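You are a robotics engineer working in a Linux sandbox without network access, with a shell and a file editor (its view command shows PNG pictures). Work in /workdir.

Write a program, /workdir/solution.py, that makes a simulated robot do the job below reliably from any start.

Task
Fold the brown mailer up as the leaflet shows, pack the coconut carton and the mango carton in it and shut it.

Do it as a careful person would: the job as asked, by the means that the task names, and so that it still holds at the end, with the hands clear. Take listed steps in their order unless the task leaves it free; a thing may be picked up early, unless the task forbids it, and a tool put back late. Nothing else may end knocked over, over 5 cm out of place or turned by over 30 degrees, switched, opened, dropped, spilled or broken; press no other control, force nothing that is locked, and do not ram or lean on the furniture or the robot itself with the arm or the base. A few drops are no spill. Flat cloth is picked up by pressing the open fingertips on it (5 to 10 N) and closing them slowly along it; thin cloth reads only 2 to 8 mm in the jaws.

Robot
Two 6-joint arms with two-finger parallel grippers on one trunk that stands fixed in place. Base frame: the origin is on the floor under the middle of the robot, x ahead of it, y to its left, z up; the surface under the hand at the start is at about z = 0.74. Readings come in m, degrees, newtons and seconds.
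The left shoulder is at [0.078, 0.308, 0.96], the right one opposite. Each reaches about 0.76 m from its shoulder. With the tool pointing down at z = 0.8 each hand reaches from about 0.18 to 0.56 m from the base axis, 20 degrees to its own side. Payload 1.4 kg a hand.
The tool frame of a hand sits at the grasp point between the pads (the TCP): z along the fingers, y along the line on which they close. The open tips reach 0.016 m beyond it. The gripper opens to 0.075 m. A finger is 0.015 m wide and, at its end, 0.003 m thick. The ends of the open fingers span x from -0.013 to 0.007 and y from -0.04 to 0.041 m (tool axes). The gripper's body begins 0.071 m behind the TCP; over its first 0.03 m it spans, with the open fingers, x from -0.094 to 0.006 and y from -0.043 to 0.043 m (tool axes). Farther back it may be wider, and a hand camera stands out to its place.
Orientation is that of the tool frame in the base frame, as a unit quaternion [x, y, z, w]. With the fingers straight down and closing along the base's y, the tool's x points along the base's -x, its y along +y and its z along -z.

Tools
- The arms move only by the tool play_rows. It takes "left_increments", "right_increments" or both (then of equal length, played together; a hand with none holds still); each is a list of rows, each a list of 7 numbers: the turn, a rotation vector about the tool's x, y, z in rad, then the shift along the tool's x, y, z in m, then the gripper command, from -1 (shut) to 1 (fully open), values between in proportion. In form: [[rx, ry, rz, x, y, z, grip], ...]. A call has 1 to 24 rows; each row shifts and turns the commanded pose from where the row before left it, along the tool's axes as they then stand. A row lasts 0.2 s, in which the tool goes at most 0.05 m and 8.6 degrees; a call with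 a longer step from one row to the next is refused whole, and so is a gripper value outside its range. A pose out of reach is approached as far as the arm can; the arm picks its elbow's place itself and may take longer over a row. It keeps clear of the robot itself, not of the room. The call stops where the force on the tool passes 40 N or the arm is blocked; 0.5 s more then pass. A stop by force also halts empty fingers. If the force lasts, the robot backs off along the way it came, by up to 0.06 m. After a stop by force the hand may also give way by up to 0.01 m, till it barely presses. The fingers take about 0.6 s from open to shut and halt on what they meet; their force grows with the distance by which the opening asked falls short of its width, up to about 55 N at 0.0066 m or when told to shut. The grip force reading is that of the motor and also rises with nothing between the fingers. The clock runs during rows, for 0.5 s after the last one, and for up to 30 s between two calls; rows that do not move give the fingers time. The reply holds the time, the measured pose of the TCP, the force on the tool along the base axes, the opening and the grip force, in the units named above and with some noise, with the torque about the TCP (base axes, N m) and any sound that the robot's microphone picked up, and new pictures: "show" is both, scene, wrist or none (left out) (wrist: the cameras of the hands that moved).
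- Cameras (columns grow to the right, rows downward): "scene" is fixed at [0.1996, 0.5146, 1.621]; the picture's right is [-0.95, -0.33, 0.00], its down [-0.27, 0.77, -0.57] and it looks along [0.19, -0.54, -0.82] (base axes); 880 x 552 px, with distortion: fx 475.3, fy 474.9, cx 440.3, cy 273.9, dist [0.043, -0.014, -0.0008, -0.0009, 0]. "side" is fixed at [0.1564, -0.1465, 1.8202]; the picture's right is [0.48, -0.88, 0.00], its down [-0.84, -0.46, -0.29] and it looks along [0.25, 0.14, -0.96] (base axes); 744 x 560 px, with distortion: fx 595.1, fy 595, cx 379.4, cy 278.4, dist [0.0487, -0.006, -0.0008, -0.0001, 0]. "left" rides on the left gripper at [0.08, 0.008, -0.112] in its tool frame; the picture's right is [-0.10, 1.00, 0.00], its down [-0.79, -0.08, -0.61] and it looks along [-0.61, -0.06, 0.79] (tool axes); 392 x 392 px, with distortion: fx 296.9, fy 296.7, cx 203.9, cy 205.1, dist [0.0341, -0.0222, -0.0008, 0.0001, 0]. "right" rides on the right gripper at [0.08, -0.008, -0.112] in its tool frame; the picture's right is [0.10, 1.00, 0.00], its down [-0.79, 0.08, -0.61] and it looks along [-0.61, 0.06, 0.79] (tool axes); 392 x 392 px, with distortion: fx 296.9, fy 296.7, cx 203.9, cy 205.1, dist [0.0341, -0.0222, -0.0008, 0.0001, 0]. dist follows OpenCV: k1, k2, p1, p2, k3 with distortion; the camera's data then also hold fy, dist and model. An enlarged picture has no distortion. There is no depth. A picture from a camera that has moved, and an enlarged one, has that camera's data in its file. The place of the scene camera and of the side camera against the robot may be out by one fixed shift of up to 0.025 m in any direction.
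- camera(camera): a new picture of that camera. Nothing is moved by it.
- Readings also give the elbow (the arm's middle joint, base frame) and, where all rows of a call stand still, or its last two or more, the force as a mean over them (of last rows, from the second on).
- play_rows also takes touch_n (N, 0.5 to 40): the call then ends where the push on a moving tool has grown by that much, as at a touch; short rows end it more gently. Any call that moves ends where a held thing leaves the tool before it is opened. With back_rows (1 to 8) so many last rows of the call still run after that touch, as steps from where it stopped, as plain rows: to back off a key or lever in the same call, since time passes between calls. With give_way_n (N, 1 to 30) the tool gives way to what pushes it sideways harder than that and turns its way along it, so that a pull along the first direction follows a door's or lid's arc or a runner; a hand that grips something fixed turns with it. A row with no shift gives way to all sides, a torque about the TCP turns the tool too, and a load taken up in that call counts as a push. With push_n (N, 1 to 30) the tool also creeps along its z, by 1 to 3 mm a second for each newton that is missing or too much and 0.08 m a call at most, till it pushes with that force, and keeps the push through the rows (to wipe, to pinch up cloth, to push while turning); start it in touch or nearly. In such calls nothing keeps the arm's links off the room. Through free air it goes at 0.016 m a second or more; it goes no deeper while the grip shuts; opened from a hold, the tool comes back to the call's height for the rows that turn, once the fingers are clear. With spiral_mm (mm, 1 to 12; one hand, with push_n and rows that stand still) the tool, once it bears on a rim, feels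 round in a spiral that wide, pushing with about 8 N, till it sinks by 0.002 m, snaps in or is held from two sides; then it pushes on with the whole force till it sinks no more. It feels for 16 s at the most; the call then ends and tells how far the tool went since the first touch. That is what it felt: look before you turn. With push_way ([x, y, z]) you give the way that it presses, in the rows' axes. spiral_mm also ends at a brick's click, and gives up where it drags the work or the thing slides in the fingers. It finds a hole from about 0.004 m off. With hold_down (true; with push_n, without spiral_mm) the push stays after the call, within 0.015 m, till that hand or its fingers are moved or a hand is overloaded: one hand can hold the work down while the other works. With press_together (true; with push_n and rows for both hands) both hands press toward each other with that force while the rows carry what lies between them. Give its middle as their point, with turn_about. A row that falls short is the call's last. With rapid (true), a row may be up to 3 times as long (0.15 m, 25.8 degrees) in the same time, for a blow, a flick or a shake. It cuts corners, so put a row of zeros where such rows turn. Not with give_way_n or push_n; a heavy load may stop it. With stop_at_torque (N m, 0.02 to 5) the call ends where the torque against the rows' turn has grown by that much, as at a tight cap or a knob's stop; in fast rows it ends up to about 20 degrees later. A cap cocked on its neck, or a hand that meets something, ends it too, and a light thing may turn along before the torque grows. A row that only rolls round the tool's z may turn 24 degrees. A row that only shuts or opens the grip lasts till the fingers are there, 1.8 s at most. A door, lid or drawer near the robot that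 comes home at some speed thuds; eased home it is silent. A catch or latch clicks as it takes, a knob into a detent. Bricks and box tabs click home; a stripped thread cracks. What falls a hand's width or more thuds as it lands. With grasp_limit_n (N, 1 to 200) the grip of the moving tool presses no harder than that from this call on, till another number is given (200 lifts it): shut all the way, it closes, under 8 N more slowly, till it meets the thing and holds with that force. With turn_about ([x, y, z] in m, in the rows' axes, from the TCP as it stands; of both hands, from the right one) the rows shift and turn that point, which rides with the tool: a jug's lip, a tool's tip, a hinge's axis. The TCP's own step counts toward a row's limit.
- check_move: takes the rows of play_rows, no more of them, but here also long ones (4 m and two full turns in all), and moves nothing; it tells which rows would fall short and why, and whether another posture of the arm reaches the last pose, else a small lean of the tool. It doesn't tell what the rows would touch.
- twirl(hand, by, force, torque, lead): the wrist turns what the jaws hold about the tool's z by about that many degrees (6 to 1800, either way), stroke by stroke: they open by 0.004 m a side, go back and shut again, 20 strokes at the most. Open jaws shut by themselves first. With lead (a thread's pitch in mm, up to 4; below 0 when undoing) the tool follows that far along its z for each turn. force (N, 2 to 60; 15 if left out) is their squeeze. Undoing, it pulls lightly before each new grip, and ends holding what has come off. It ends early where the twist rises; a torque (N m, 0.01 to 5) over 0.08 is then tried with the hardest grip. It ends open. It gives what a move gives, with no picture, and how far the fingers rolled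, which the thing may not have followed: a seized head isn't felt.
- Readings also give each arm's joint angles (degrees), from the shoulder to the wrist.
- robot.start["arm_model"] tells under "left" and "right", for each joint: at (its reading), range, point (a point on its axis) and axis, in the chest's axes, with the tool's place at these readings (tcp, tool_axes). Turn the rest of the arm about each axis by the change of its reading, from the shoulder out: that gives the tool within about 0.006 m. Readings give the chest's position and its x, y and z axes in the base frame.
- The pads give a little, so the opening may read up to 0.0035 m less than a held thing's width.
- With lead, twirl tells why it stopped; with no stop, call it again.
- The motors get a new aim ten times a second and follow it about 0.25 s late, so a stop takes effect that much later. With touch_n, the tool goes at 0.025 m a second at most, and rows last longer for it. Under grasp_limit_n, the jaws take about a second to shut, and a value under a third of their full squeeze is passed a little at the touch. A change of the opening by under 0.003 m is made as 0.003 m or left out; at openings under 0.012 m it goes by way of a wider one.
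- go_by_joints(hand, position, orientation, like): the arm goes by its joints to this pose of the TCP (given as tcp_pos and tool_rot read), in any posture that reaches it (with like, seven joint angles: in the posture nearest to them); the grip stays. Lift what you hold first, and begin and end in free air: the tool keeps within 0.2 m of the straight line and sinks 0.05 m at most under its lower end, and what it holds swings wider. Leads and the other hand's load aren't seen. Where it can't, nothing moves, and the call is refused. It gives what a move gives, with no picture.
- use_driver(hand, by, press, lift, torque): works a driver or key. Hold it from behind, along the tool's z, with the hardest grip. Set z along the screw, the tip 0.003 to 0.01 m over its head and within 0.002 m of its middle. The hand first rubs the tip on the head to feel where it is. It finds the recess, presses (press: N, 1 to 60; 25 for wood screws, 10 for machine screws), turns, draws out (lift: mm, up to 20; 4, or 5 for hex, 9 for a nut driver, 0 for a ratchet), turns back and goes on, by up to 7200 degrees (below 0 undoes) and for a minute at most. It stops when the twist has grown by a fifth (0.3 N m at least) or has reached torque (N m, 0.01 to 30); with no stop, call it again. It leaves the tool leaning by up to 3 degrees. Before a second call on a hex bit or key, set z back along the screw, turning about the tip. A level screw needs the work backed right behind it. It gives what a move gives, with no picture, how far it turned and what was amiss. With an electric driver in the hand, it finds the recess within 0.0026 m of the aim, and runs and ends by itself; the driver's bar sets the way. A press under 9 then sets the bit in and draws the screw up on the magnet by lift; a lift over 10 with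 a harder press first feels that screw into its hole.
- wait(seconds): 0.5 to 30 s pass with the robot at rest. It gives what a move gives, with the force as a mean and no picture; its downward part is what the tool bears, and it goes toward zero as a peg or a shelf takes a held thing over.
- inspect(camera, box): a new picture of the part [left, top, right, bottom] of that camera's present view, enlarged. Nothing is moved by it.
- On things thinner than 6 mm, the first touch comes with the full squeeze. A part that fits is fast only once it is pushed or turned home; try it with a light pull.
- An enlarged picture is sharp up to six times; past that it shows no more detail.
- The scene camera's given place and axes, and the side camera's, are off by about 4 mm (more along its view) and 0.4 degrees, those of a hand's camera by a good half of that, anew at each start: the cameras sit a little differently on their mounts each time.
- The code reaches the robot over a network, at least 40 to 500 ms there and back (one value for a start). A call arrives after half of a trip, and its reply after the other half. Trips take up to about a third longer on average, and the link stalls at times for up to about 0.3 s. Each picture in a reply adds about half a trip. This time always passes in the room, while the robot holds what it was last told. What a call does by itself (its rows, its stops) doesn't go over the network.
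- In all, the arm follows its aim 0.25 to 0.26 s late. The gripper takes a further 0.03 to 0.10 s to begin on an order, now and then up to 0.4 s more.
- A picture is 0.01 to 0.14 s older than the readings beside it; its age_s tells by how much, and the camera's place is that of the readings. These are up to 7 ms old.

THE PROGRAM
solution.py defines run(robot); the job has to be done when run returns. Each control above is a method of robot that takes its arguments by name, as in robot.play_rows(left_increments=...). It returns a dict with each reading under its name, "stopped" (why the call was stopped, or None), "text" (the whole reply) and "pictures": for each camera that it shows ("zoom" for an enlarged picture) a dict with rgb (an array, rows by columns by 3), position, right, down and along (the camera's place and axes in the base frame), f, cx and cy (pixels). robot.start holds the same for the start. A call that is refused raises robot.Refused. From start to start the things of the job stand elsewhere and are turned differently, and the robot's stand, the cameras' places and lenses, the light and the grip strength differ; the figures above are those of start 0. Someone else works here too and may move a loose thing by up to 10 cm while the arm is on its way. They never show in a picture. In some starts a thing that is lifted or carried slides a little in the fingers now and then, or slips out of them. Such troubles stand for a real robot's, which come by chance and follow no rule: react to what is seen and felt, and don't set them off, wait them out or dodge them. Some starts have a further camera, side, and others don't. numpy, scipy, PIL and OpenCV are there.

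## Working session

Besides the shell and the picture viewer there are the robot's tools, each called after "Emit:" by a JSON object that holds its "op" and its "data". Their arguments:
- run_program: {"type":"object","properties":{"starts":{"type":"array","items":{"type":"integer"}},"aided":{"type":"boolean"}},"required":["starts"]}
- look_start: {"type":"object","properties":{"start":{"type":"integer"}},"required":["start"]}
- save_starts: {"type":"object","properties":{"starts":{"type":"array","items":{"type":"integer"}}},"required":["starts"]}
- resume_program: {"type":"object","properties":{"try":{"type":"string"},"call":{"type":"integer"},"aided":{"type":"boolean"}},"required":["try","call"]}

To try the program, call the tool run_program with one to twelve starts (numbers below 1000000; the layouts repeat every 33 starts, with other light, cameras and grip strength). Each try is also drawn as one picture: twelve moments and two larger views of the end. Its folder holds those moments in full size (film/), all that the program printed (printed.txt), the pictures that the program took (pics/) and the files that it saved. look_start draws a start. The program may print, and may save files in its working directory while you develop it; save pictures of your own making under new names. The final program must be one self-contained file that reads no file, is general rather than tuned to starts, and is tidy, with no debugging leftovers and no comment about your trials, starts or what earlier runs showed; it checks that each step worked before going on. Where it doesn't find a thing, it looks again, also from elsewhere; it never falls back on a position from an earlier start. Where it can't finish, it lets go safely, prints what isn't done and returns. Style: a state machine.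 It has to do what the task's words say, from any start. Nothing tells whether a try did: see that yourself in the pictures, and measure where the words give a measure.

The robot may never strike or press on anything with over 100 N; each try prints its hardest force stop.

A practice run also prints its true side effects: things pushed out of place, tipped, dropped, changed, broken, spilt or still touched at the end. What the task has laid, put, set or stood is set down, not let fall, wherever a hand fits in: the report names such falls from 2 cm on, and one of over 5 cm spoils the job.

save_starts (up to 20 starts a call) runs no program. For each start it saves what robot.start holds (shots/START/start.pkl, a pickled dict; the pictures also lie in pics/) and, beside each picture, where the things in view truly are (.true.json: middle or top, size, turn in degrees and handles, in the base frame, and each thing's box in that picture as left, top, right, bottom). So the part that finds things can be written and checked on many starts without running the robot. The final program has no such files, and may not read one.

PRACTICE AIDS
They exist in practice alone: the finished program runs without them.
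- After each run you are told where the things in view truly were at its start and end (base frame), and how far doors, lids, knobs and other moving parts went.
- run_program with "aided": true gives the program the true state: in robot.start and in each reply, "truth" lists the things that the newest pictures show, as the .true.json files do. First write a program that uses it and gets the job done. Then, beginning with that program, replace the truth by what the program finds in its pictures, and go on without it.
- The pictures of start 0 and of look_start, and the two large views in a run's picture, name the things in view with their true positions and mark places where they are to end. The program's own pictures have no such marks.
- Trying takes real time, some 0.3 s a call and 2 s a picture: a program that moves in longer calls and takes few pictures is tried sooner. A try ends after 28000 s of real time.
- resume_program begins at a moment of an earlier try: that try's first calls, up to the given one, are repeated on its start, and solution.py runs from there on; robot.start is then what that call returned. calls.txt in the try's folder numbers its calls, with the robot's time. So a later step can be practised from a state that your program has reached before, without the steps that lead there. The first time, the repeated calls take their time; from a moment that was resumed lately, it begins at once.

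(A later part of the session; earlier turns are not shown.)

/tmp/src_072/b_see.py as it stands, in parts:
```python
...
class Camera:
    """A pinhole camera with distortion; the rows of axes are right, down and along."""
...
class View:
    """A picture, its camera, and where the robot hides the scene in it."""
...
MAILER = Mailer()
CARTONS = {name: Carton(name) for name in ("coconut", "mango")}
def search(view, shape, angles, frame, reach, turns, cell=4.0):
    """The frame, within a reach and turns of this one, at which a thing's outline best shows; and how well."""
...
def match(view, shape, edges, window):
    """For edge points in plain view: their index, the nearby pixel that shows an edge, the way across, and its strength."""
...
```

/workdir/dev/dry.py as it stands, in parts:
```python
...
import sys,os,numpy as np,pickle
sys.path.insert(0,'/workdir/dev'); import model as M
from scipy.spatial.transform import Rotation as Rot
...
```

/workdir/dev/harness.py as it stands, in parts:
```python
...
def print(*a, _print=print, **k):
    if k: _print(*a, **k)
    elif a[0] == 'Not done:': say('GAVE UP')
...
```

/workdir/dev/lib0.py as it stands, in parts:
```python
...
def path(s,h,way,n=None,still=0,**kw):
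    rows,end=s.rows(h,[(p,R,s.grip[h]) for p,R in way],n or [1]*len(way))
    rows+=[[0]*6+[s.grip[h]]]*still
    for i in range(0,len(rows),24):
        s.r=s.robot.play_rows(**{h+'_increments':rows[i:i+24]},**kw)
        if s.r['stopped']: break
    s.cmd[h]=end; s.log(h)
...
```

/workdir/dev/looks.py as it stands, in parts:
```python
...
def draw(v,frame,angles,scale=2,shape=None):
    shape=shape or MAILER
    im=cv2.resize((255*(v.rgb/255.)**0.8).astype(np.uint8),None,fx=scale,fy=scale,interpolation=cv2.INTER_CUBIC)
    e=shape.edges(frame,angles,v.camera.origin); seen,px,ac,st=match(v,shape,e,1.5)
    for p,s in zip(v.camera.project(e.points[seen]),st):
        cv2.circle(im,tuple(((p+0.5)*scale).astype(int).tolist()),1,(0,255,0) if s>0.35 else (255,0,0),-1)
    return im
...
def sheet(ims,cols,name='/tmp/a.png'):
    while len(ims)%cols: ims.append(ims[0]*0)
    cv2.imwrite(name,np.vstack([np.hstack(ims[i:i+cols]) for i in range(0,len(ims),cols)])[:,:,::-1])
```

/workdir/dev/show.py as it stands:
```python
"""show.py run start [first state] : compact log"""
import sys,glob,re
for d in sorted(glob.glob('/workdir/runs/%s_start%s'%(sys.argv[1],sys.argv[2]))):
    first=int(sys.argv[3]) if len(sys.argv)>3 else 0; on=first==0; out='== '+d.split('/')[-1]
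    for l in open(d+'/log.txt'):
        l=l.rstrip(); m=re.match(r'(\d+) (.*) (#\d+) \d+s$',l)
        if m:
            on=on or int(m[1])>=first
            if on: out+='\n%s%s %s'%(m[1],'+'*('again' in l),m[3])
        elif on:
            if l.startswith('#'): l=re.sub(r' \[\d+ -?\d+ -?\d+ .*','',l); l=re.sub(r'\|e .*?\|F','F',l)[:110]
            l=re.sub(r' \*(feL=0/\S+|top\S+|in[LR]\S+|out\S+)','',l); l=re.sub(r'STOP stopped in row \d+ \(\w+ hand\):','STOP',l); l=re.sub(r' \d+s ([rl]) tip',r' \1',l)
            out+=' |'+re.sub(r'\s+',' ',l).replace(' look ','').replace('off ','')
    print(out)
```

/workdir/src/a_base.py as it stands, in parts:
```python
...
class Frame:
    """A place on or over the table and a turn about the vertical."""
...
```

```bash
cd /workdir; cat > dev/full.py <<'EOF'
"""full.py run start from to [regex of angles]"""
import sys,glob,re
d=sorted(glob.glob('/workdir/runs/%s_start%s'%(sys.argv[1],sys.argv[2])))[-1]; a,b=int(sys.argv[3]),int(sys.argv[4]); pat=sys.argv[5] if len(sys.argv)>5 else 'zzz'; last=''
for l in open(d+'/full.txt'):
    m=re.match(r'#(\d+) \d+s (.) tip (.*)',l)
    if m and a<=int(m[1])<=b:
        rest=m[3]; st=re.search(r'\[\d+ -?\d+ -?\d+ -?\d+/\d+\]',rest); ang=' '.join(x for x in re.findall(r'\w+=-?\d+',rest) if re.match(pat,x))
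        head=re.split(r' \[\d|\w+=-?\d',rest)[0]; head=re.sub(r'STOP stopped in row \d+ \(\w+ hand\):','STOP',head); head=re.sub(r'\w+ hand out of reach, approached as far as the arm can','OOR',head)
        s=(st[0] if st else ''); print(m[1],m[2],head.strip()[:int(sys.argv[6]) if len(sys.argv)>6 else 100],s if s!=last else '',ang); last=s
EOF
python dev/full.py 072 4 648 678 'lid|tuck'; echo; python dev/full.py 072 28 618 675 'lid|wL'
```

```text
648 l -155 -22 151 |e -5 -2 1 |F -0 -2 0 |g 0 [399 -21 1 -88/0] 
649 l -93 -14 123 |e -2 -2 3 |F -0 -2 1 |g 0  lid=-8 tuck=60
650 l -92 -12 73 |e -0 0 -1 |F -0 -1 1 |g 0  lid=-8
651 l -90 -11 64 |e 1 1 3 |F -4 -1 10 |g 0 [399 -22 1 -88/0] lid=-8
652 l -92 -10 63 |e -1 2 -1 |F -1 -2 14 |g 0  lid=-8
653 l -92 -11 62 |e -1 1 -2 |F -1 1 19 |g 0  lid=-8
654 r 202 -28 170 |e 2 2 0 |F -0 -2 -2 |g 75 |O -1 -1 18  lid=-8 tuck=60
656 r 160 -59 150 |e 0 1 0 |F 1 1 -0 |g 75 |O -2 -0 19  lid=-8
658 r 152 -16 240 |e 2 4 -0 |F -0 -2 -1 |g 30 |O -1 -1 18  lid=-8 tuck=60
659 r -0 68 232 |e -0 2 2 |F 2 -3 -1 |g 19 |O -2 0 17  lid=-8 tuck=60
660 r 2 65 193 |e 2 -1 -2 |F -2 3 2 |g 19 |O -2 -0 19  lid=-8 tuck=65
661 r -1 67 195 |e -1 0 0 |F 1 -2 -1 |g 19 |O -2 -1 19  lid=-8 tuck=63
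662 r -2 34 181 |e -2 -0 2 |F -1 3 1 |g 19 |O -3 -1 19  lid=6 tuck=78
663 r -2 0 162 |e -2 0 1 |F -0 2 3 |g 19 |O -2 0 20  lid=25 tuck=81
664 r 1 -27 133 |e 1 -3 0 |F 0 -1 4 |g 29 |O -2 -0 18  lid=45 tuck=73
665 r -0 -30 126 |e -0 -6 -1 |F -0 1 3 |g 39 |O -3 -0 18  lid=47 tuck=74
666 r -1 -25 122 |e -1 -0 2 |F -1 -1 2 |g 56 |O -2 -0 18  lid=44 tuck=82
667 r -0 -24 116 |e -0 1 1 |F -1 -1 2 |g 67 |O -3 -1 19  lid=45 tuck=84
668 r 0 -26 112 |e 0 -5 0 |F -1 1 2 |g 61 |O -3 -0 19  lid=48 tuck=88
669 r 1 -18 108 |e 1 -0 -0 |F -2 0 2 |g 58 |O -2 0 18  lid=48 tuck=104
670 r 1 -11 106 |e 1 3 1 |F -1 -1 3 |g 50 |O -2 -1 19 [399 -22 1 -87/0] lid=48 tuck=121
671 r 1 -15 100 |e 1 2 2 |F -2 -0 2 |g 50 |O -3 -0 19  lid=49 tuck=120
672 r 1 -20 89 |e 1 2 2 |F -1 -1 2 |g 50 |O -2 1 19  lid=57 tuck=120
673 r 1 -22 81 |e 1 1 2 |F 0 -2 4 |g 50 |O -3 -0 18  lid=62 tuck=120
674 r 1 -21 81 |e 1 5 6 |F -0 -2 5 |g 58 |O -3 -1 20  lid=56 tuck=116
675 r -1 -24 76 |e -1 6 6 |F 2 -3 10 |g 71 |O -3 -1 19  lid=55 tuck=93
676 r 1 -16 68 |e 1 5 8 |F 5 -16 25 |g 75 |O -2 -1 19  lid=54 tuck=88
677 r -3 -19 144 |e -3 2 2 |F -0 0 -1 |g 75 |O -4 -2 21 [400 -22 1 -87/0] lid=31 tuck=69
678 r 201 -29 171 |e 1 1 1 |F -1 -3 0 |g 75 |O -1 0 18  lid=24 tuck=70

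618 r 41 -53 44 |e -1 4 -1 |F 0 1 1 |g 2 [379 -1 1 -88/0] 
619 r 42 -53 41 |e 0 4 -4 |F 8 -1 27 |g 2  
620 l -200 -30 170 |e -0 0 -0 |F -1 3 1 |g 75 |O 7 -2 26  
622 l -160 -60 150 |e 0 -0 0 |F 1 2 0 |g 75 |O 7 -3 26  
624 l -169 98 151 |e -2 1 -3 |F 1 -2 1 |g 56 |O 7 -3 25  
625 l -115 92 129 |e 1 -5 0 |F -0 -0 1 |g 56 |O 7 -3 25 [380 -1 1 -88/0] lid=-2 wL=-4
626 l -116 97 129 |e -0 -0 -0 |F 0 -4 1 |g 56 |O 7 -3 27  lid=-4 wL=-6
627 l -115 57 125 |e 1 -3 -0 |F -1 2 -1 |g 56 |O 8 -3 26  
628 l -91 44 130 |e 3 0 4 |F -1 3 -1 |g 56 |O 7 -5 26  
629 l -69 53 129 |e -0 6 2 |F -0 -1 -0 |g 56 |O 7 -3 25  
630 l -46 47 131 |e 0 2 3 |F -1 -2 0 |g 19 |O 8 -4 26  lid=2
632 l -149 46 141 |e -1 3 1 |F 1 -0 1 |g 56 |O 6 -4 24  
633 l -198 -28 171 |e 2 2 1 |F 0 0 -1 |g 75 |O 7 -4 25  
635 l -157 -58 152 |e 3 2 2 |F -1 2 -0 |g 75 |O 6 -3 25 [380 0 1 -88/0] 
637 l -168 98 155 |e -2 3 -0 |F 2 -2 1 |g 56 |O 7 -3 24  
638 l -115 91 128 |e 1 -3 -1 |F -1 -0 0 |g 56 |O 5 -2 24 [382 -1 1 -89/0] lid=-2 wL=-2
639 l -116 94 130 |e -0 -1 -0 |F -1 2 -2 |g 56 |O 6 -3 24  lid=-2 wL=-3
640 l -115 54 125 |e 1 -4 -0 |F 0 3 -1 |g 56 |O 6 -3 24  
641 l -91 42 128 |e 3 1 5 |F -1 2 -1 |g 56 |O 5 -2 24  
642 l -68 48 127 |e 1 4 2 |F 1 -1 0 |g 56 |O 5 -2 25  
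643 l -45 46 131 |e 1 4 3 |F -1 -1 0 |g 19 |O 6 -2 24 [382 -1 2 -89/0] lid=3
645 l -148 45 139 |e -0 4 0 |F 1 -3 0 |g 56 |O 5 -3 24 [382 -1 1 -89/0] 
646 l -196 -29 172 |e 4 1 2 |F -0 -0 -0 |g 74 |O 6 -3 23  
648 l -156 -59 152 |e 4 1 2 |F 0 2 0 |g 74 |O 4 -2 24  
650 l -167 96 155 |e -1 2 -0 |F 2 -3 1 |g 56 |O 5 -3 23  
651 l -116 91 127 |e -0 -3 -3 |F -1 1 -0 |g 56 |O 5 -1 22 [385 -3 1 -91/0] 
652 l -117 96 131 |e -1 2 1 |F -1 1 -1 |g 56 |O 5 -2 23  lid=-2 wL=-3
653 l -114 94 131 |e 2 -0 1 |F -1 3 -1 |g 56 |O 5 -2 22  lid=-2 wL=-2
654 l -116 94 129 |e -0 -0 -0 |F -1 3 -1 |g 56 |O 3 -2 22  lid=-2 wL=-2
655 l -115 53 123 |e 2 -4 -1 |F -0 3 -1 |g 56 |O 5 -2 22  
656 l -91 42 128 |e 3 2 5 |F -1 2 -1 |g 56 |O 4 -3 21  
657 l -68 47 127 |e 1 4 2 |F -0 -1 1 |g 56 |O 3 -2 22  
658 l -45 44 129 |e 1 4 1 |F -1 2 1 |g 18 |O 5 -2 22 [385 -3 2 -91/0] lid=6
660 l -148 43 140 |e 0 3 1 |F 2 -2 0 |g 56 |O 4 -2 22 [385 -2 1 -91/0] 
661 l -198 -29 171 |e 2 1 1 |F 1 -0 -2 |g 75 |O 4 -2 21  
663 l -157 -59 151 |e 3 1 1 |F -0 2 1 |g 75 |O 3 -2 22  
665 l -167 97 154 |e -1 2 -0 |F 2 -4 -1 |g 56 |O 3 -2 21  
666 l -114 93 130 |e 2 -2 0 |F -0 3 -1 |g 56 |O 3 -3 21  
667 l -116 97 132 |e -0 3 2 |F -1 0 -1 |g 56 |O 4 -2 21  
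668 l -114 92 129 |e 2 -2 -1 |F 1 0 -1 |g 56 |O 4 -3 22  
669 l -117 94 132 |e -1 -0 2 |F 1 -2 0 |g 56 |O 3 -2 21  
670 l -117 60 125 |e -0 3 1 |F -2 4 -0 |g 56 |O 5 -3 21 [385 -2 2 -91/0] wL=22
671 l -93 35 123 |e 0 -5 -0 |F -3 3 -0 |g 56 |O 3 -2 22  lid=3 wL=78
672 l -68 46 126 |e 1 2 1 |F -2 -3 0 |g 56 |O 3 -2 21 [385 -2 1 -91/0] wL=111
673 l -50 44 124 |e -4 3 -3 |F -2 -2 1 |g 18 |O 3 -3 21  lid=3 wL=156
675 l -150 42 137 |e -2 2 -1 |F 2 -2 0 |g 56 |O 3 -2 21  wL=92
```

```bash
cd /workdir; python dev/show.py 072 10 9 | head -3 | cut -c1-200; python dev/full.py 072 10 336 366 'beL' 130; echo; python dev/full.py 072 19 336 358 'beL' 130; grep -h "blocked" runs/072_start19/calls.txt | head -3 | cut -c1-400
```

```text
== 072_start10
9 #294 |L [398 1 -90] 1 0 -0.1 a0.81 feL=-17/-15 |L [399 0 -90] 0 0 -0.1 a0.84 feL=88/93 front=83/83
10 #326 |L [401 -2 -92] 0 0 -0.1 a0.88 beL=31/31
336 l -145 85 43 |e -7 -1 -1 |F 0 4 -1 |g 32 |O 1 -1 24 [410 -4 1 -92/0] beL=9
337 l -133 89 17 |e 5 2 2 |F 1 1 0 |g 32 |O 0 -1 24  beL=9
338 l -137 86 16 |e 1 -0 0 |F -0 -1 0 |g 32 |O 0 -0 23  beL=9
339 l -134 87 5 |e 4 0 6 |F -2 -2 8 |g 32 |O 1 -2 23  beL=9
340 l -104 91 34 |e -11 4 3 |F -2 1 1 |g 32 |O 1 -0 23 [411 -5 1 -93/0] beL=42
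341 l -103 91 34 |e -11 4 3 |F -3 2 0 |g 32 |O 0 -1 23  beL=42
342 l -141 87 21 |e -0 1 -2 |F 1 3 0 |g 32 |O 1 -1 24  beL=20
343 l -134 85 13 |e 3 -1 -9 |F -0 -3 1 |g 32 |O 1 -1 25  beL=16
344 l -138 88 17 |e 0 1 -4 |F 0 -1 -0 |g 32 |O 1 -1 24  beL=16
345 l -139 85 22 |e -1 -2 1 |F 0 4 -2 |g 32 |O 1 -1 23  beL=16
346 l -137 88 23 |e 1 1 2 |F -1 -3 1 |g 32 |O 1 -1 24  beL=16
347 l -137 88 23 |e 1 1 2 |F 0 0 1 |g 32 |O 0 -1 24  beL=16
348 l -136 86 12 |e 2 -1 6 |F -4 -3 7 |g 32 |O 1 -1 23  beL=16
349 l -104 88 44 |e -2 2 3 |F -2 2 -2 |g 32 |O 1 -2 23  beL=45
350 l -37 93 51 |e -0 7 23 |F 1 2 0 |g 32 |O 1 -1 24  beL=31
352 l -93 88 61 |e -10 1 13 |F 2 5 -1 |g 32 |O 1 -0 25  beL=31
353 l -91 92 72 |e -8 6 14 |F -1 1 -1 |g 32 |O 1 -1 23  beL=31
354 l -159 -69 152 |e -19 1 12 |F 1 2 0 |g 75 |O 1 -1 23  beL=31
356 l -191 -17 160 |e -21 3 10 |F 2 2 -0 |g 75 |O 1 -2 24  beL=31
358 l -157 84 112 |e -11 -3 -0 |F 0 -3 0 |g 31 |O 1 -1 23  beL=31
359 l -137 88 45 |e 9 2 3 |F -1 -1 1 |g 31 |O 1 -1 23  beL=31
360 l -142 86 42 |e 4 -0 0 |F -0 -3 1 |g 31 |O 1 -1 24  beL=31
361 l -144 87 43 |e 2 0 1 |F -0 2 0 |g 31 |O 2 -1 24  beL=31
362 l -101 89 44 |e 1 3 3 |F -1 1 -2 |g 31 |O 1 -2 24  beL=53
363 l -32 96 49 |e 3 9 24 |F -2 -3 -0 |g 31 |O 1 -0 23  beL=37
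365 l -90 89 61 |e -7 2 12 |F 1 5 -0 |g 31 |O 1 -1 24  beL=37
366 l -89 93 71 |e -6 6 13 |F 1 0 -1 |g 31 |O 1 -1 24  beL=37

336 l -141 85 23 |e -0 -1 -0 |F 0 2 -2 |g 32 |O 2 0 24 [404 5 1 -88/0] beL=9
337 l -140 86 22 |e -2 -1 0 |F -0 1 1 |g 32 |O 1 -1 25  beL=9
338 l -137 87 22 |e 1 1 1 |F -1 -4 0 |g 32 |O 1 -1 24  beL=9
339 l -136 84 13 |e 2 -2 7 |F -5 0 10 |g 32 |O 1 -0 24  beL=9
340 l -101 84 40 |e 0 -2 -2 |F -2 1 -2 |g 32 |O 1 -1 24  beL=46
341 l -32 82 27 |e 5 -5 -1 |F 0 0 -1 |g 32 |O 1 0 24  beL=48
343 l -83 85 52 |e 0 -2 3 |F -3 -4 2 |g 32 |O 2 -0 23  beL=38
344 l -82 84 65 |e 1 -2 -2 |F 0 1 -1 |g 32 |O 1 -2 23 [404 5 1 -89/0] beL=38
345 l -140 -77 137 |e -0 -7 -3 |F -0 -0 -0 |g 75 |O 2 -0 24  beL=38
347 l -169 -24 148 |e 1 -4 -2 |F 2 2 0 |g 75 |O 1 -1 24  beL=38
349 l -142 86 123 |e 0 -0 3 |F 0 -0 0 |g 32 |O 1 -2 23  beL=38
350 l -139 85 48 |e 3 -2 -1 |F 0 1 0 |g 32 |O 1 -1 24  beL=38
351 l -142 86 49 |e -0 -0 -0 |F -0 -1 -0 |g 32 |O 1 -1 24  beL=38
352 l -101 86 39 |e 1 -0 -2 |F -1 0 -0 |g 32 |O 1 -1 24  beL=48
353 l -34 83 21 |e 1 -3 -4 |F 0 2 -1 |g 32 |O 1 -0 24 STOP the arm was blocked; the commanded pose  beL=48
354 l -33 86 27 |e 1 3 7 |F 0 0 2 |g 32 |O 1 -0 23  beL=48
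355 l -35 83 24 |e -1 -1 4 |F -0 -1 -0 |g 32 |O 1 -0 24  beL=48
356 l -41 81 71 |e 3 -2 -50 |F -1 -1 0 |g 32 |O 2 -2 25 OOR: row 4 (row 4: joint 4 at its end (1 is at the shoulder); short by 0.015 m a  beL=48
357 l -53 59 87 |e -1 -5 -3 |F -1 -4 0 |g 32 |O 1 -2 24 STOP the arm was blocked; the commanded pose  beL=48
358 r 52 -28 3 |e 1 -0 3 |F -0 -0 11 |g 0  beL=48
```

```bash
cd /workdir; python dev/full.py 072 30 592 640 'zz' 90; echo; python dev/full.py 072 28 583 597 zz 90
```

```text
593 l -369 70 8 |e 0 1 0 |F -0 -0 1 |g 75 [390 6 1 -89/0] 
594 l -368 71 7 |e 1 2 -1 |F -1 3 1 |g 45  
595 l -370 69 38 |e -0 0 -2 |F -0 -0 -3 |g 45  
596 l -258 -15 39 |e 2 -0 -1 |F 1 1 -1 |g 45  
597 l -175 -8 39 |e 3 -0 -1 |F -2 -1 -1 |g 45 [390 3 1 -90/0] 
598 l -168 -8 91 |e 4 0 -3 |F 1 1 -2 |g 45  
599 l 2 -6 91 |e 2 -2 -3 |F -3 -3 -2 |g 45  
600 l 0 -1 38 |e 0 1 -0 |F -2 -2 -0 |g 45 [395 5 2 -88/0] 
601 l 2 -1 21 |e 2 1 0 |F 1 0 0 |g 45 [397 5 1 -87/0] 
602 l 1 -2 8 |e 1 -0 1 |F 1 2 6 |g 45 [397 5 1 -86/0] 
603 l 1 -0 7 |e 1 2 -0 |F 0 1 2 |g 56 [393 5 1 -87/0] 
604 l 1 -4 108 |e 1 2 -2 |F 0 -0 -1 |g 56 [394 5 1 -87/0] 
605 l -27 -9 123 |e -2 3 -2 |F 2 2 1 |g 75  
607 l -202 -30 169 |e -2 0 -1 |F -0 2 0 |g 75  
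608 l -556 -245 212 |e -4 133 -8 |F 2 -1 -1 |g 75  
609 l -551 -381 226 |e 0 -3 6 |F 1 -1 -1 |g 75  
610 r 357 -17 100 |e -15 -4 -0 |F -0 -3 1 |g 75  
612 r 372 57 58 |e -13 -2 5 |F -1 -3 0 |g 75  
613 r 384 59 33 |e -2 1 -1 |F -0 -1 0 |g 75  
614 r 386 59 34 |e 1 1 0 |F -1 -3 -0 |g 75  
616 r 385 61 7 |e -0 3 -1 |F -0 0 1 |g 75  
617 r 386 61 7 |e 0 2 -1 |F -0 -1 4 |g 45  
618 r 387 57 39 |e 2 -2 -1 |F -0 1 -2 |g 45  
619 r 257 -2 45 |e -3 13 5 |F 0 2 -2 |g 45  
620 r 175 11 50 |e -3 19 10 |F 1 -2 1 |g 45 [395 12 1 -84/0] 
621 r 173 3 104 |e 1 11 10 |F 0 -1 -3 |g 45 [395 13 1 -84/0] 
622 r 4 10 109 |e 4 14 15 |F -0 -0 -0 |g 45  
623 r -2 9 63 |e -2 11 3 |F 0 -0 0 |g 45 [395 13 2 -84/0] 
624 r -6 8 62 |e -6 10 2 |F -4 1 0 |g 45  
625 r -4 4 62 |e -4 6 2 |F 2 -2 -0 |g 45 [395 13 1 -84/0] 
626 r -5 4 61 |e -5 6 1 |F -4 3 1 |g 45 [395 13 2 -84/0] 
627 r 0 2 113 |e 0 4 1 |F 1 -0 -1 |g 45 [396 12 1 -84/0] 
628 r 381 50 102 |e -4 -9 -10 |F 0 3 -1 |g 45 [460 -2 1 -95/0] 
629 r 378 64 33 |e -7 5 -3 |F 1 -1 -0 |g 45  
630 r 381 61 33 |e -5 2 -3 |F -0 3 -2 |g 45  
631 r 384 60 34 |e -2 1 -2 |F 1 4 -2 |g 45  
632 r 385 56 36 |e -0 -2 -0 |F -0 4 -2 |g 45  
633 r 385 60 19 |e -1 1 1 |F -1 -2 0 |g 45  
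634 r 384 60 7 |e -2 1 3 |F -0 -1 4 |g 45  
635 r 384 61 5 |e -1 2 1 |F 0 -0 1 |g 75  
636 r 387 55 91 |e 2 -4 1 |F -1 0 -1 |g 75  
637 r 206 -29 175 |e 6 1 5 |F -0 2 0 |g 75  
638 l -359 -38 185 |e -159 -8 15 |F 0 -3 -1 |g 75  
639 l -201 -31 171 |e -1 -1 1 |F 0 0 1 |g 75  
640 r 31 -1 143 |e 6 11 18 |F 3 -3 0 |g 75  

583 r 383 102 38 |e 1 -1 -2 |F -0 0 -2 |g 45 [372 -2 1 -89/0] 
584 r 259 -6 42 |e -1 9 2 |F -2 2 -1 |g 45  
585 r 177 3 46 |e -1 11 6 |F 0 -2 0 |g 45 [375 -1 1 -88/0] 
586 r 173 -0 101 |e 1 8 7 |F 0 0 -2 |g 45  
587 r 3 7 107 |e 3 11 13 |F -0 0 -1 |g 45  
588 r 1 5 63 |e 1 7 3 |F 0 0 1 |g 45  
589 r -0 1 60 |e -0 3 0 |F -3 2 -0 |g 45  
590 r 2 -3 58 |e 2 -1 -2 |F -2 1 -1 |g 45  
591 r -2 -2 61 |e -2 -0 1 |F -3 3 -2 |g 45  
592 r -3 -0 43 |e -3 2 2 |F 0 -1 0 |g 45  
593 r -3 0 30 |e -3 2 3 |F 0 -1 0 |g 45  
594 r -4 0 30 |e -4 2 2 |F 2 -1 1 |g 56  
595 r -1 -8 111 |e -1 -2 1 |F 1 2 -1 |g 56  
596 r 26 -15 125 |e 1 -3 0 |F -2 3 0 |g 75  
```

```bash
cd /workdir; cat >> dev/looks.py <<'EOF'
def as_view(p):
    v=View(dict(rgb=p['rgb'],f=1,cx=0,cy=0,position=[0,0,0],right=[1,0,0],down=[0,1,0],along=[0,0,1])); v.camera=Camera(p['origin'],p['axes'],p['lens'])
    v.hidden=np.unpackbits(p['hidden'])[:v.hidden.size].reshape(v.hidden.shape); return v
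def load(run,start):
    return pickle.load(open(sorted(glob.glob(f'/workdir/runs/{run}_start{start}'))[-1]+'/out.pkl','rb'))
def short(key): return {'outer': 'out', 'rim': 'top', 'inner': 'in', 'front ear': 'fe', 'back ear': 'be', 'wing': 'w'}.get(key[0], key[0]) + ' RL'[key[1]].strip()
KEY={short(k):k for k in MAILER.panels}
EOF
cat > /tmp/v3.py <<'EOF'
import sys; sys.path.insert(0,'/workdir/dev')
from looks import *
ims=[]
for s in (28,4):
    o=load('072',s)
    for k in o:
        if k.endswith('inside'):
            v=as_view(o[k]['views'][0]); f=Frame(*o[k]['frame'],23.6 if o[k]['name']=='mango' else 2.6)
            im=draw(v,f,{},1,CARTONS[o[k]['name']]); cv2.putText(im,f'{s} {k}',(4,16),0,0.5,(255,255,0),1); ims.append(im)
sheet(ims,4)
EOF
python /tmp/v3.py
```

```text
(no output)
```

View /tmp/a.png

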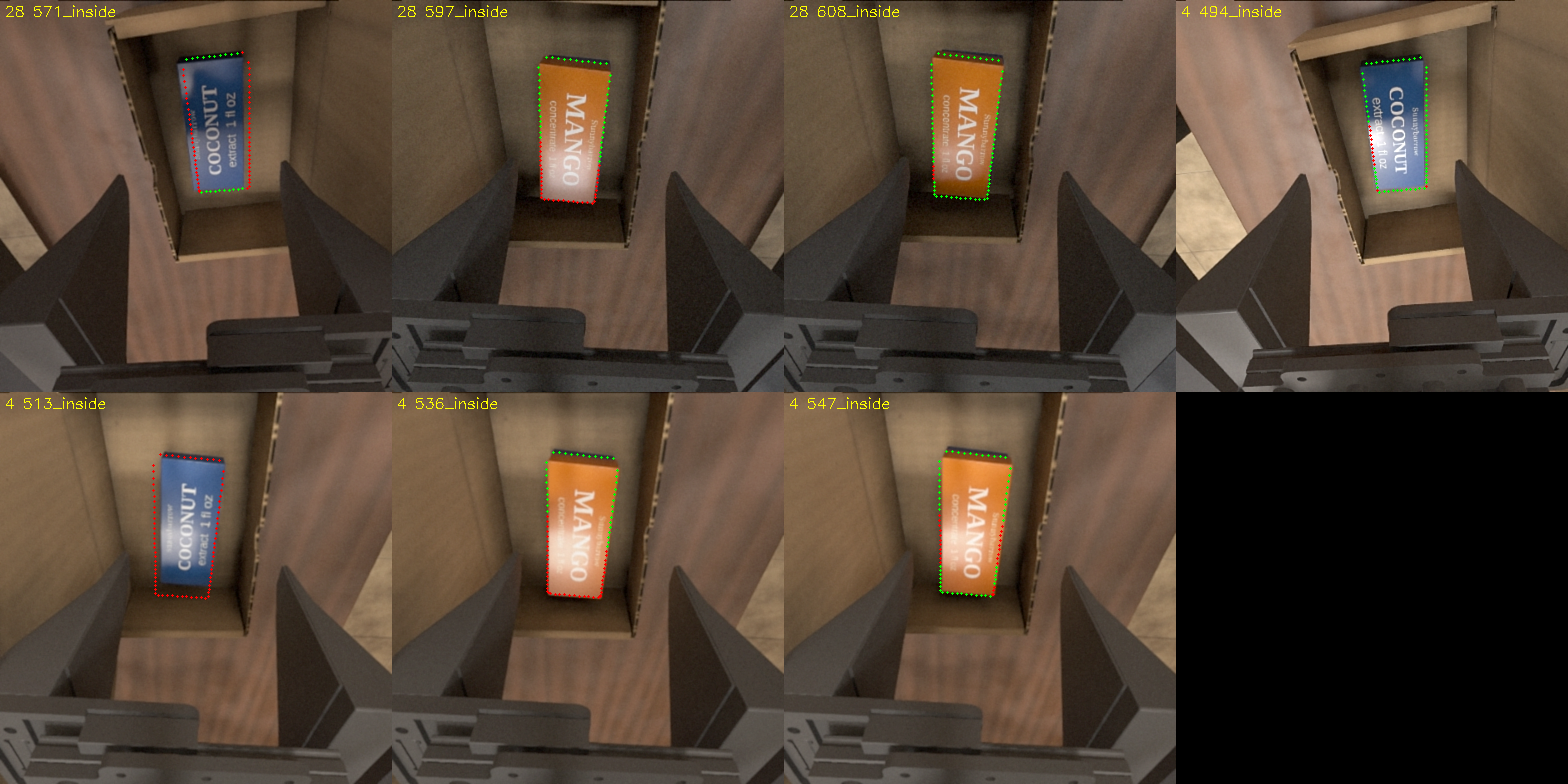

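```bash
cd /workdir; python dev/full.py 072 13 405 430 'outR|topR|inR|back|front|feR|beR' 62 | sed -E 's/(outR|topR|inR|back|front|feR|beR)=/\1/g'; echo;  python dev/full.py 072 11 378 394 'outR|topR|inR|back|front|feR|beR' 62| sed -E 's/(outR|topR|inR|back|front|feR|beR)=/\1/g'
```

```text
405 r 160 27 109 |e -6 4 2 |F 2 -2 1 |g 75 |O 0 -0 6 [391 -2 2 -89/0] back88 beR88 inR27 outR66 topR5
406 r 121 23 111 |e 0 -0 -0 |F 2 -0 0 |g 75 |O -1 -1 6 [391 -2 2 -90/0] beR89 feR89 inR27 outR85 topR5
407 r 97 21 98 |e 4 -2 -2 |F 4 -2 2 |g 75 |O 1 -0 6 [390 -1 2 -90/0] beR90 feR90 inR43 outR90 topR14
408 r 84 23 82 |e 1 -0 -0 |F 2 -0 3 |g 75 [390 -1 1 -90/0] beR90 feR90 inR64 outR90 topR18
409 r 81 22 62 |e 1 -1 -1 |F 0 -1 3 |g 75 |O -0 -1 6  back88 beR89 feR90 inR91 outR87 topR18
410 r 76 26 52 |e 1 3 2 |F 0 0 3 |g 58 |O -1 -3 8  back88 beR88 feR90 inR109 outR80 topR14
411 r 74 23 38 |e -0 -0 -1 |F -0 0 2 |g 44 |O -2 -3 8  back88 beR89 feR90 inR120 outR89 topR14
412 r 78 22 29 |e -0 -1 -1 |F 1 -0 4 |g 33 |O -2 -2 7  back88 beR90 feR90 inR134 outR90 topR14
413 r 82 24 24 |e -2 1 2 |F 1 -2 3 |g 24 STOP the held thing left th [390 0 1 -90/0] back88 beR90 feR90 inR134 outR90 topR25
414 r 82 24 25 |e -1 1 2 |F 0 -0 2 |g 25 STOP the held thing left th [391 0 1 -90/0] back88 beR90 feR90 inR135 outR90 topR24
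415 r 82 25 25 |e -2 2 3 |F 0 -1 4 |g 25  back88 beR90 feR90 inR135 outR90 topR23
416 r 86 26 25 |e -4 3 4 |F 0 -2 -1 |g 18 [391 -1 2 -90/0] back88 beR90 feR90 inR130 outR90 topR36
417 r 89 27 25 |e -1 4 4 |F 0 -2 -1 |g 10  back88 beR90 feR90 inR124 outR90 topR52
418 r 90 26 21 |e 1 3 3 |F -0 -5 12 |g 9 [392 0 2 -90/0] back88 beR90 feR90 inR120 outR90 topR59
419 r 91 26 19 |e 1 3 1 |F 0 -6 18 |g 9 [392 0 2 -89/0] back88 beR90 feR90 inR119 outR90 topR60
420 r 91 25 15 |e 1 2 -3 |F 1 -6 21 |g 9  back88 beR90 feR90 inR119 outR90 topR61
421 r 92 24 12 |e 2 1 -6 |F -1 -6 26 |g 9  back88 beR90 feR90 inR118 outR90 topR62
422 r 91 23 10 |e 2 -0 -8 |F 1 -3 27 |g 14 [392 -1 2 -89/0] back88 beR90 feR90 inR105 outR90 topR71
423 r 91 22 23 |e 1 -1 -2 |F -0 1 -2 |g 17 [389 -5 2 -90/0] back88 beR90 feR90 inR115 outR90 topR56
424 r 93 22 24 |e 3 -1 -1 |F -0 0 -0 |g 9 [390 -4 2 -90/0] back88 beR90 feR90 inR120 outR90 topR60
425 r 93 24 18 |e 3 1 0 |F 1 -4 13 |g 9 [391 -3 2 -89/0] back88 beR90 feR90 inR119 outR90 topR60
426 r 92 24 16 |e 3 1 -2 |F 2 -5 14 |g 9  back88 beR90 feR90 inR119 outR90 topR61
427 r 93 23 14 |e 3 -0 -4 |F -1 -4 23 |g 9  back88 beR90 feR90 inR116 outR90 topR64
428 r 94 20 9 |e 5 -3 -9 |F 1 -4 26 |g 9  back88 beR90 feR90 inR111 outR90 topR69
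429 r 93 20 10 |e 3 -3 -8 |F 0 -5 26 |g 14 [391 -3 1 -89/0] back88 beR90 feR90 inR105 outR90 topR70
430 r 90 23 21 |e 0 0 0 |F -0 1 -2 |g 17 [390 -4 2 -90/0] back88 beR90 feR90 inR112 outR90 topR59

378 r 83 21 62 |e 3 -2 -1 |F -0 -0 2 |g 75 [362 -1 1 -86/0] beR90 feR90 inR88 outR85 topR23
379 r 76 23 51 |e 1 0 1 |F 2 -5 9 |g 58 [362 -1 2 -86/0] back89 beR97 feR89 inR112 outR80 topR10
380 r 70 26 41 |e -4 3 3 |F 1 -1 4 |g 51 [364 -1 3 -86/2] back91 beR104 feR90 inR124 outR89 topR2
381 r 79 21 26 |e 0 -2 -3 |F 0 -1 4 |g 33 [364 -1 1 -86/0] back89 beR90 feR90 inR132 outR90 topR18
382 r 83 22 24 |e -1 -1 1 |F -0 -0 3 |g 24 STOP the held thing left   back89 beR90 feR90 inR133 outR90 topR28
383 r 83 23 24 |e -1 -0 1 |F 1 -2 0 |g 24 [364 -1 2 -85/0] back89 beR90 feR90 inR133 outR90 topR28
384 r 89 25 24 |e -1 2 3 |F -2 1 -2 |g 17 [365 -3 2 -84/0] back89 beR90 feR90 inR129 outR90 topR39
385 r 91 26 24 |e 1 3 3 |F 0 -1 1 |g 10 [366 -3 2 -85/0] back89 beR90 feR90 inR125 outR90 topR52
386 r 92 25 21 |e 2 2 3 |F 2 -4 12 |g 9 [366 -2 2 -84/0] back89 beR90 feR90 inR121 outR90 topR58
387 r 92 25 20 |e 2 2 2 |F 1 -6 20 |g 8  back89 beR90 feR90 inR120 outR90 topR60
388 r 93 24 17 |e 3 1 -1 |F 2 -9 26 |g 8  back89 beR90 feR90 inR120 outR90 topR60
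389 r 92 22 14 |e 2 -1 -4 |F -0 -2 20 |g 14 [366 -3 2 -84/0] back89 beR90 feR90 inR107 outR90 topR70
390 r 91 24 26 |e 1 1 1 |F -1 0 -1 |g 17 [367 -5 2 -84/0] back89 beR90 feR90 inR117 outR90 topR54
391 r 92 23 26 |e 2 0 1 |F 0 -1 -0 |g 9 [367 -4 2 -84/1] beR90 feR90 inR120 outR90 topR59
392 r 92 25 22 |e 2 2 4 |F 1 -7 13 |g 9 [367 -3 2 -84/0] beR90 feR90 inR119 outR90 topR60
393 r 93 25 20 |e 3 2 2 |F 0 -4 15 |g 9  back89 beR90 feR90 inR119 outR90 topR61
394 r 93 24 16 |e 3 1 -2 |F -0 -4 15 |g 9  back89 beR90 feR90 inR118 outR90 topR61
```

```bash
cd /workdir; for a in "28 438 470" "4 372 393" "30 436 444" "6 464 482"; do echo == $a; python dev/full.py 072 $a 'outR|topR|inR' 52 | sed -E 's/(outR|topR|inR)=//g; s/ \|e / e/; s/ \|O.*[0-9] (9[0-9]|1[0-9][0-9])/ \1/; s/\[.*\]//'; done
```

```text
== 28 438 470
438 r 77 24 52 e3 1 2 |F 2 -4 9 |g 58  111 80 11
439 r 73 21 36 e-1 -2 -3 |F -1 -1 1 |g 44 STOP the held   114 89 22
440 r 74 22 39 e0 -1 -0 |F -0 -0 -3 |g 44  114 89 21
441 r 79 23 30 e1 0 1 |F -0 -1 2 |g 34  126 89 22
442 r 83 25 25 e-1 2 2 |F -0 -3 5 |g 24  134 90 25
443 r 88 26 25 e-2 3 4 |F -1 1 -0 |g 18  130 90 36
444 r 91 26 24 e1 3 3 |F 1 -0 1 |g 10  124 90 52
445 r 93 27 22 e3 4 4 |F 1 -6 15 |g 9  121 90 59
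446 r 93 26 21 e3 3 3 |F 1 -9 24 |g 9  120 90 60
447 r 94 25 17 e4 2 -1 |F 2 -11 26 |g 9  119 90 60
448 r 94 22 13 e4 -1 -5 |F 1 -2 19 |g 14  108 90 70
449 r 91 23 25 e1 -0 0 |F -0 -0 -3 |g 17  115 90 56
450 r 93 22 25 e3 -1 -0 |F 1 0 0 |g 9  120 90 59
451 r 94 24 20 e4 1 2 |F 2 -8 16 |g 9  119 90 60
452 r 93 24 18 e4 1 -0 |F 1 -5 16 |g 9  119 90 61
453 r 95 24 15 e5 1 -3 |F 1 -6 19 |g 9  116 90 63
454 r 96 22 11 e6 -1 -7 |F -1 -7 26 |g 9  114 90 66
455 r 95 22 10 e5 -1 -8 |F -2 -5 27 |g 14  105 90 70
456 r 91 23 21 e1 -0 -0 |F -0 0 -3 |g 17  112 90 60
457 r 93 22 21 e3 -1 -0 |F -1 0 -0 |g 9  119 90 60
458 r 94 22 18 e4 -1 -0 |F 2 -4 12 |g 9  119 90 61
459 r 94 22 16 e4 -1 -2 |F -0 -6 16 |g 9  119 90 61
460 r 95 22 14 e5 -1 -4 |F 1 -7 22 |g 9  113 90 67
461 r 96 20 10 e6 -3 -8 |F -0 -6 26 |g 9  110 90 70
462 r 96 19 10 e6 -4 -8 |F 0 -4 27 |g 14  109 90 70
463 r 92 21 27 e2 -2 -2 |F -0 -0 -2 |g 17  113 90 57
464 r 93 21 28 e3 -2 -1 |F 2 -1 -0 |g 8  120 90 59
465 r 93 26 23 e3 3 5 |F 3 -11 24 |g 8  120 90 60
466 r 94 25 20 e4 2 2 |F 4 -14 27 |g 9  119 90 60
467 r 93 21 13 e3 -2 -5 |F 1 -0 10 |g 14 heard: click, c  99 90 80
468 r 93 21 13 e3 -2 -5 |F 1 -2 11 |g 14  99 90 80
469 r 94 21 12 e4 -2 -6 |F 0 -1 16 |g 14  99 90 80
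470 r 93 19 11 e3 -4 -7 |F -0 -1 19 |g 14  93 90 88
== 4 372 393
372 r 74 22 36 e-0 -1 -3 |F 0 -0 2 |g 50 |O -2 -2 7  128 86 3
373 r 75 22 30 e-4 -1 0 |F -1 0 0 |g 44 |O -1 -1 6  134 88 3
374 r 85 22 22 e1 -1 -1 |F 1 -3 2 |g 26  135 90 24
375 r 88 22 22 e-2 -1 1 |F -1 1 -0 |g 18  129 90 38
376 r 90 22 22 e0 -1 1 |F 2 -2 -1 |g 10 90 52
377 r 92 22 19 e3 -1 1 |F 4 -7 14 |g 9  120 90 59
378 r 93 22 17 e4 -1 -1 |F 4 -9 21 |g 9  119 90 60
379 r 94 22 14 e5 -1 -4 |F 1 -7 25 |g 9  118 90 61
380 r 92 22 14 e3 -1 -4 |F -1 -4 20 |g 14 90 66
381 r 88 18 22 e-2 -5 -3 |F 0 -0 -3 |g 17  116 90 55
382 r 91 18 22 e1 -5 -3 |F 0 1 0 |g 9  120 90 59
383 r 92 20 18 e3 -3 -0 |F 2 -6 15 |g 9  119 90 60
384 r 93 20 15 e3 -3 -3 |F 3 -6 18 |g 9  118 90 61
385 r 94 20 13 e4 -3 -5 |F 1 -9 26 |g 9  112 90 68
386 r 92 19 12 e2 -4 -6 |F 1 -6 26 |g 14 90 71
387 r 89 18 19 e-1 -5 -2 |F 0 1 1 |g 17  112 90 60
388 r 90 18 18 e1 -5 -3 |F -0 1 1 |g 9  119 90 60
389 r 92 19 16 e2 -4 -2 |F 1 -4 9 |g 9  119 90 61
390 r 93 18 14 e3 -5 -4 |F -0 -4 17 |g 9  117 90 63
391 r 94 18 11 e4 -5 -7 |F 1 -9 27 |g 9  105 90 75
392 r 91 18 11 e1 -5 -7 |F -1 -5 23 |g 14 90 83
393 r 91 19 13 e1 -4 -5 |F -2 0 13 |g 14 90 83
== 30 436 444
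436 r 74 23 38 e0 -0 -1 |F -2 0 2 |g 45  36 88 97
437 r 78 23 30 e-1 0 0 |F -2 -2 3 |g 35  47 90 99
438 r 83 23 22 e-1 0 -1 |F -1 -1 1 |g 24 STOP the held t  78 89 85
439 r 83 22 23 e-1 -1 0 |F -2 1 -2 |g 24  78 89 86
440 r 89 24 23 e-1 1 2 |F 0 -1 0 |g 17 STOP the held thi  103 90 76
441 r 90 22 19 e0 -1 -2 |F 1 -1 1 |g 17  101 90 78
442 r 90 22 19 e0 -1 -2 |F 2 -1 -0 |g 9  101 90 79
443 r 91 23 17 e1 -0 -1 |F 1 -5 14 |g 9 heard: click, cl  100 90 80
444 r 93 21 14 e3 -2 -4 |F 2 -2 8 |g 14  98 90 82
== 6 464 482
464 r 72 22 51 e-2 -1 1 |F 0 0 4 |g 58  41 83 78
465 r 75 22 36 e1 -1 -3 |F -0 -0 3 |g 46 92
466 r 79 23 30 e0 0 1 |F -0 -1 4 |g 35 99
467 r 83 23 24 e-1 0 1 |F -0 -4 8 |g 25  61 90 99
468 r 86 26 25 e-4 3 4 |F 2 -5 5 |g 21 |O -2 -1 7  75 89 89
469 r 86 27 25 e-4 4 4 |F 0 -2 4 |g 21 |O -2 -1 7  77 89 88
470 r 86 26 26 e-4 3 1 |F -0 1 -2 |g 20  80 89 86
471 r 87 26 26 e-3 3 1 |F -0 0 -2 |g 20  80 89 86
472 r 86 26 24 e-4 3 3 |F 3 -7 11 |g 20  81 89 85
473 r 87 26 24 e-3 3 3 |F 2 -4 10 |g 20  82 89 84
474 r 88 24 29 e-2 1 -0 |F -0 1 -3 |g 18  88 89 80
475 r 90 24 29 e-0 1 -0 |F -1 2 0 |g 13  104 90 70
476 r 89 24 20 e-1 1 -1 |F 1 -0 3 |g 17 |O -0 -0 6  97 89 75
477 r 91 24 20 e1 1 -1 |F 2 -3 4 |g 9  105 90 76
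478 r 92 24 19 e2 1 1 |F 1 -5 16 |g 9  104 90 76
479 r 92 24 17 e2 1 -1 |F 3 -10 23 |g 9  104 90 76
480 r 95 22 13 e5 -1 -5 |F 1 -12 26 |g 9  103 90 77
481 r 93 20 10 e4 -3 -8 |F 0 -3 24 |g 14 heard: click, c  87 90 92
482 r 92 21 12 e2 -2 -6 |F 1 -2 12 |g 14 92
```

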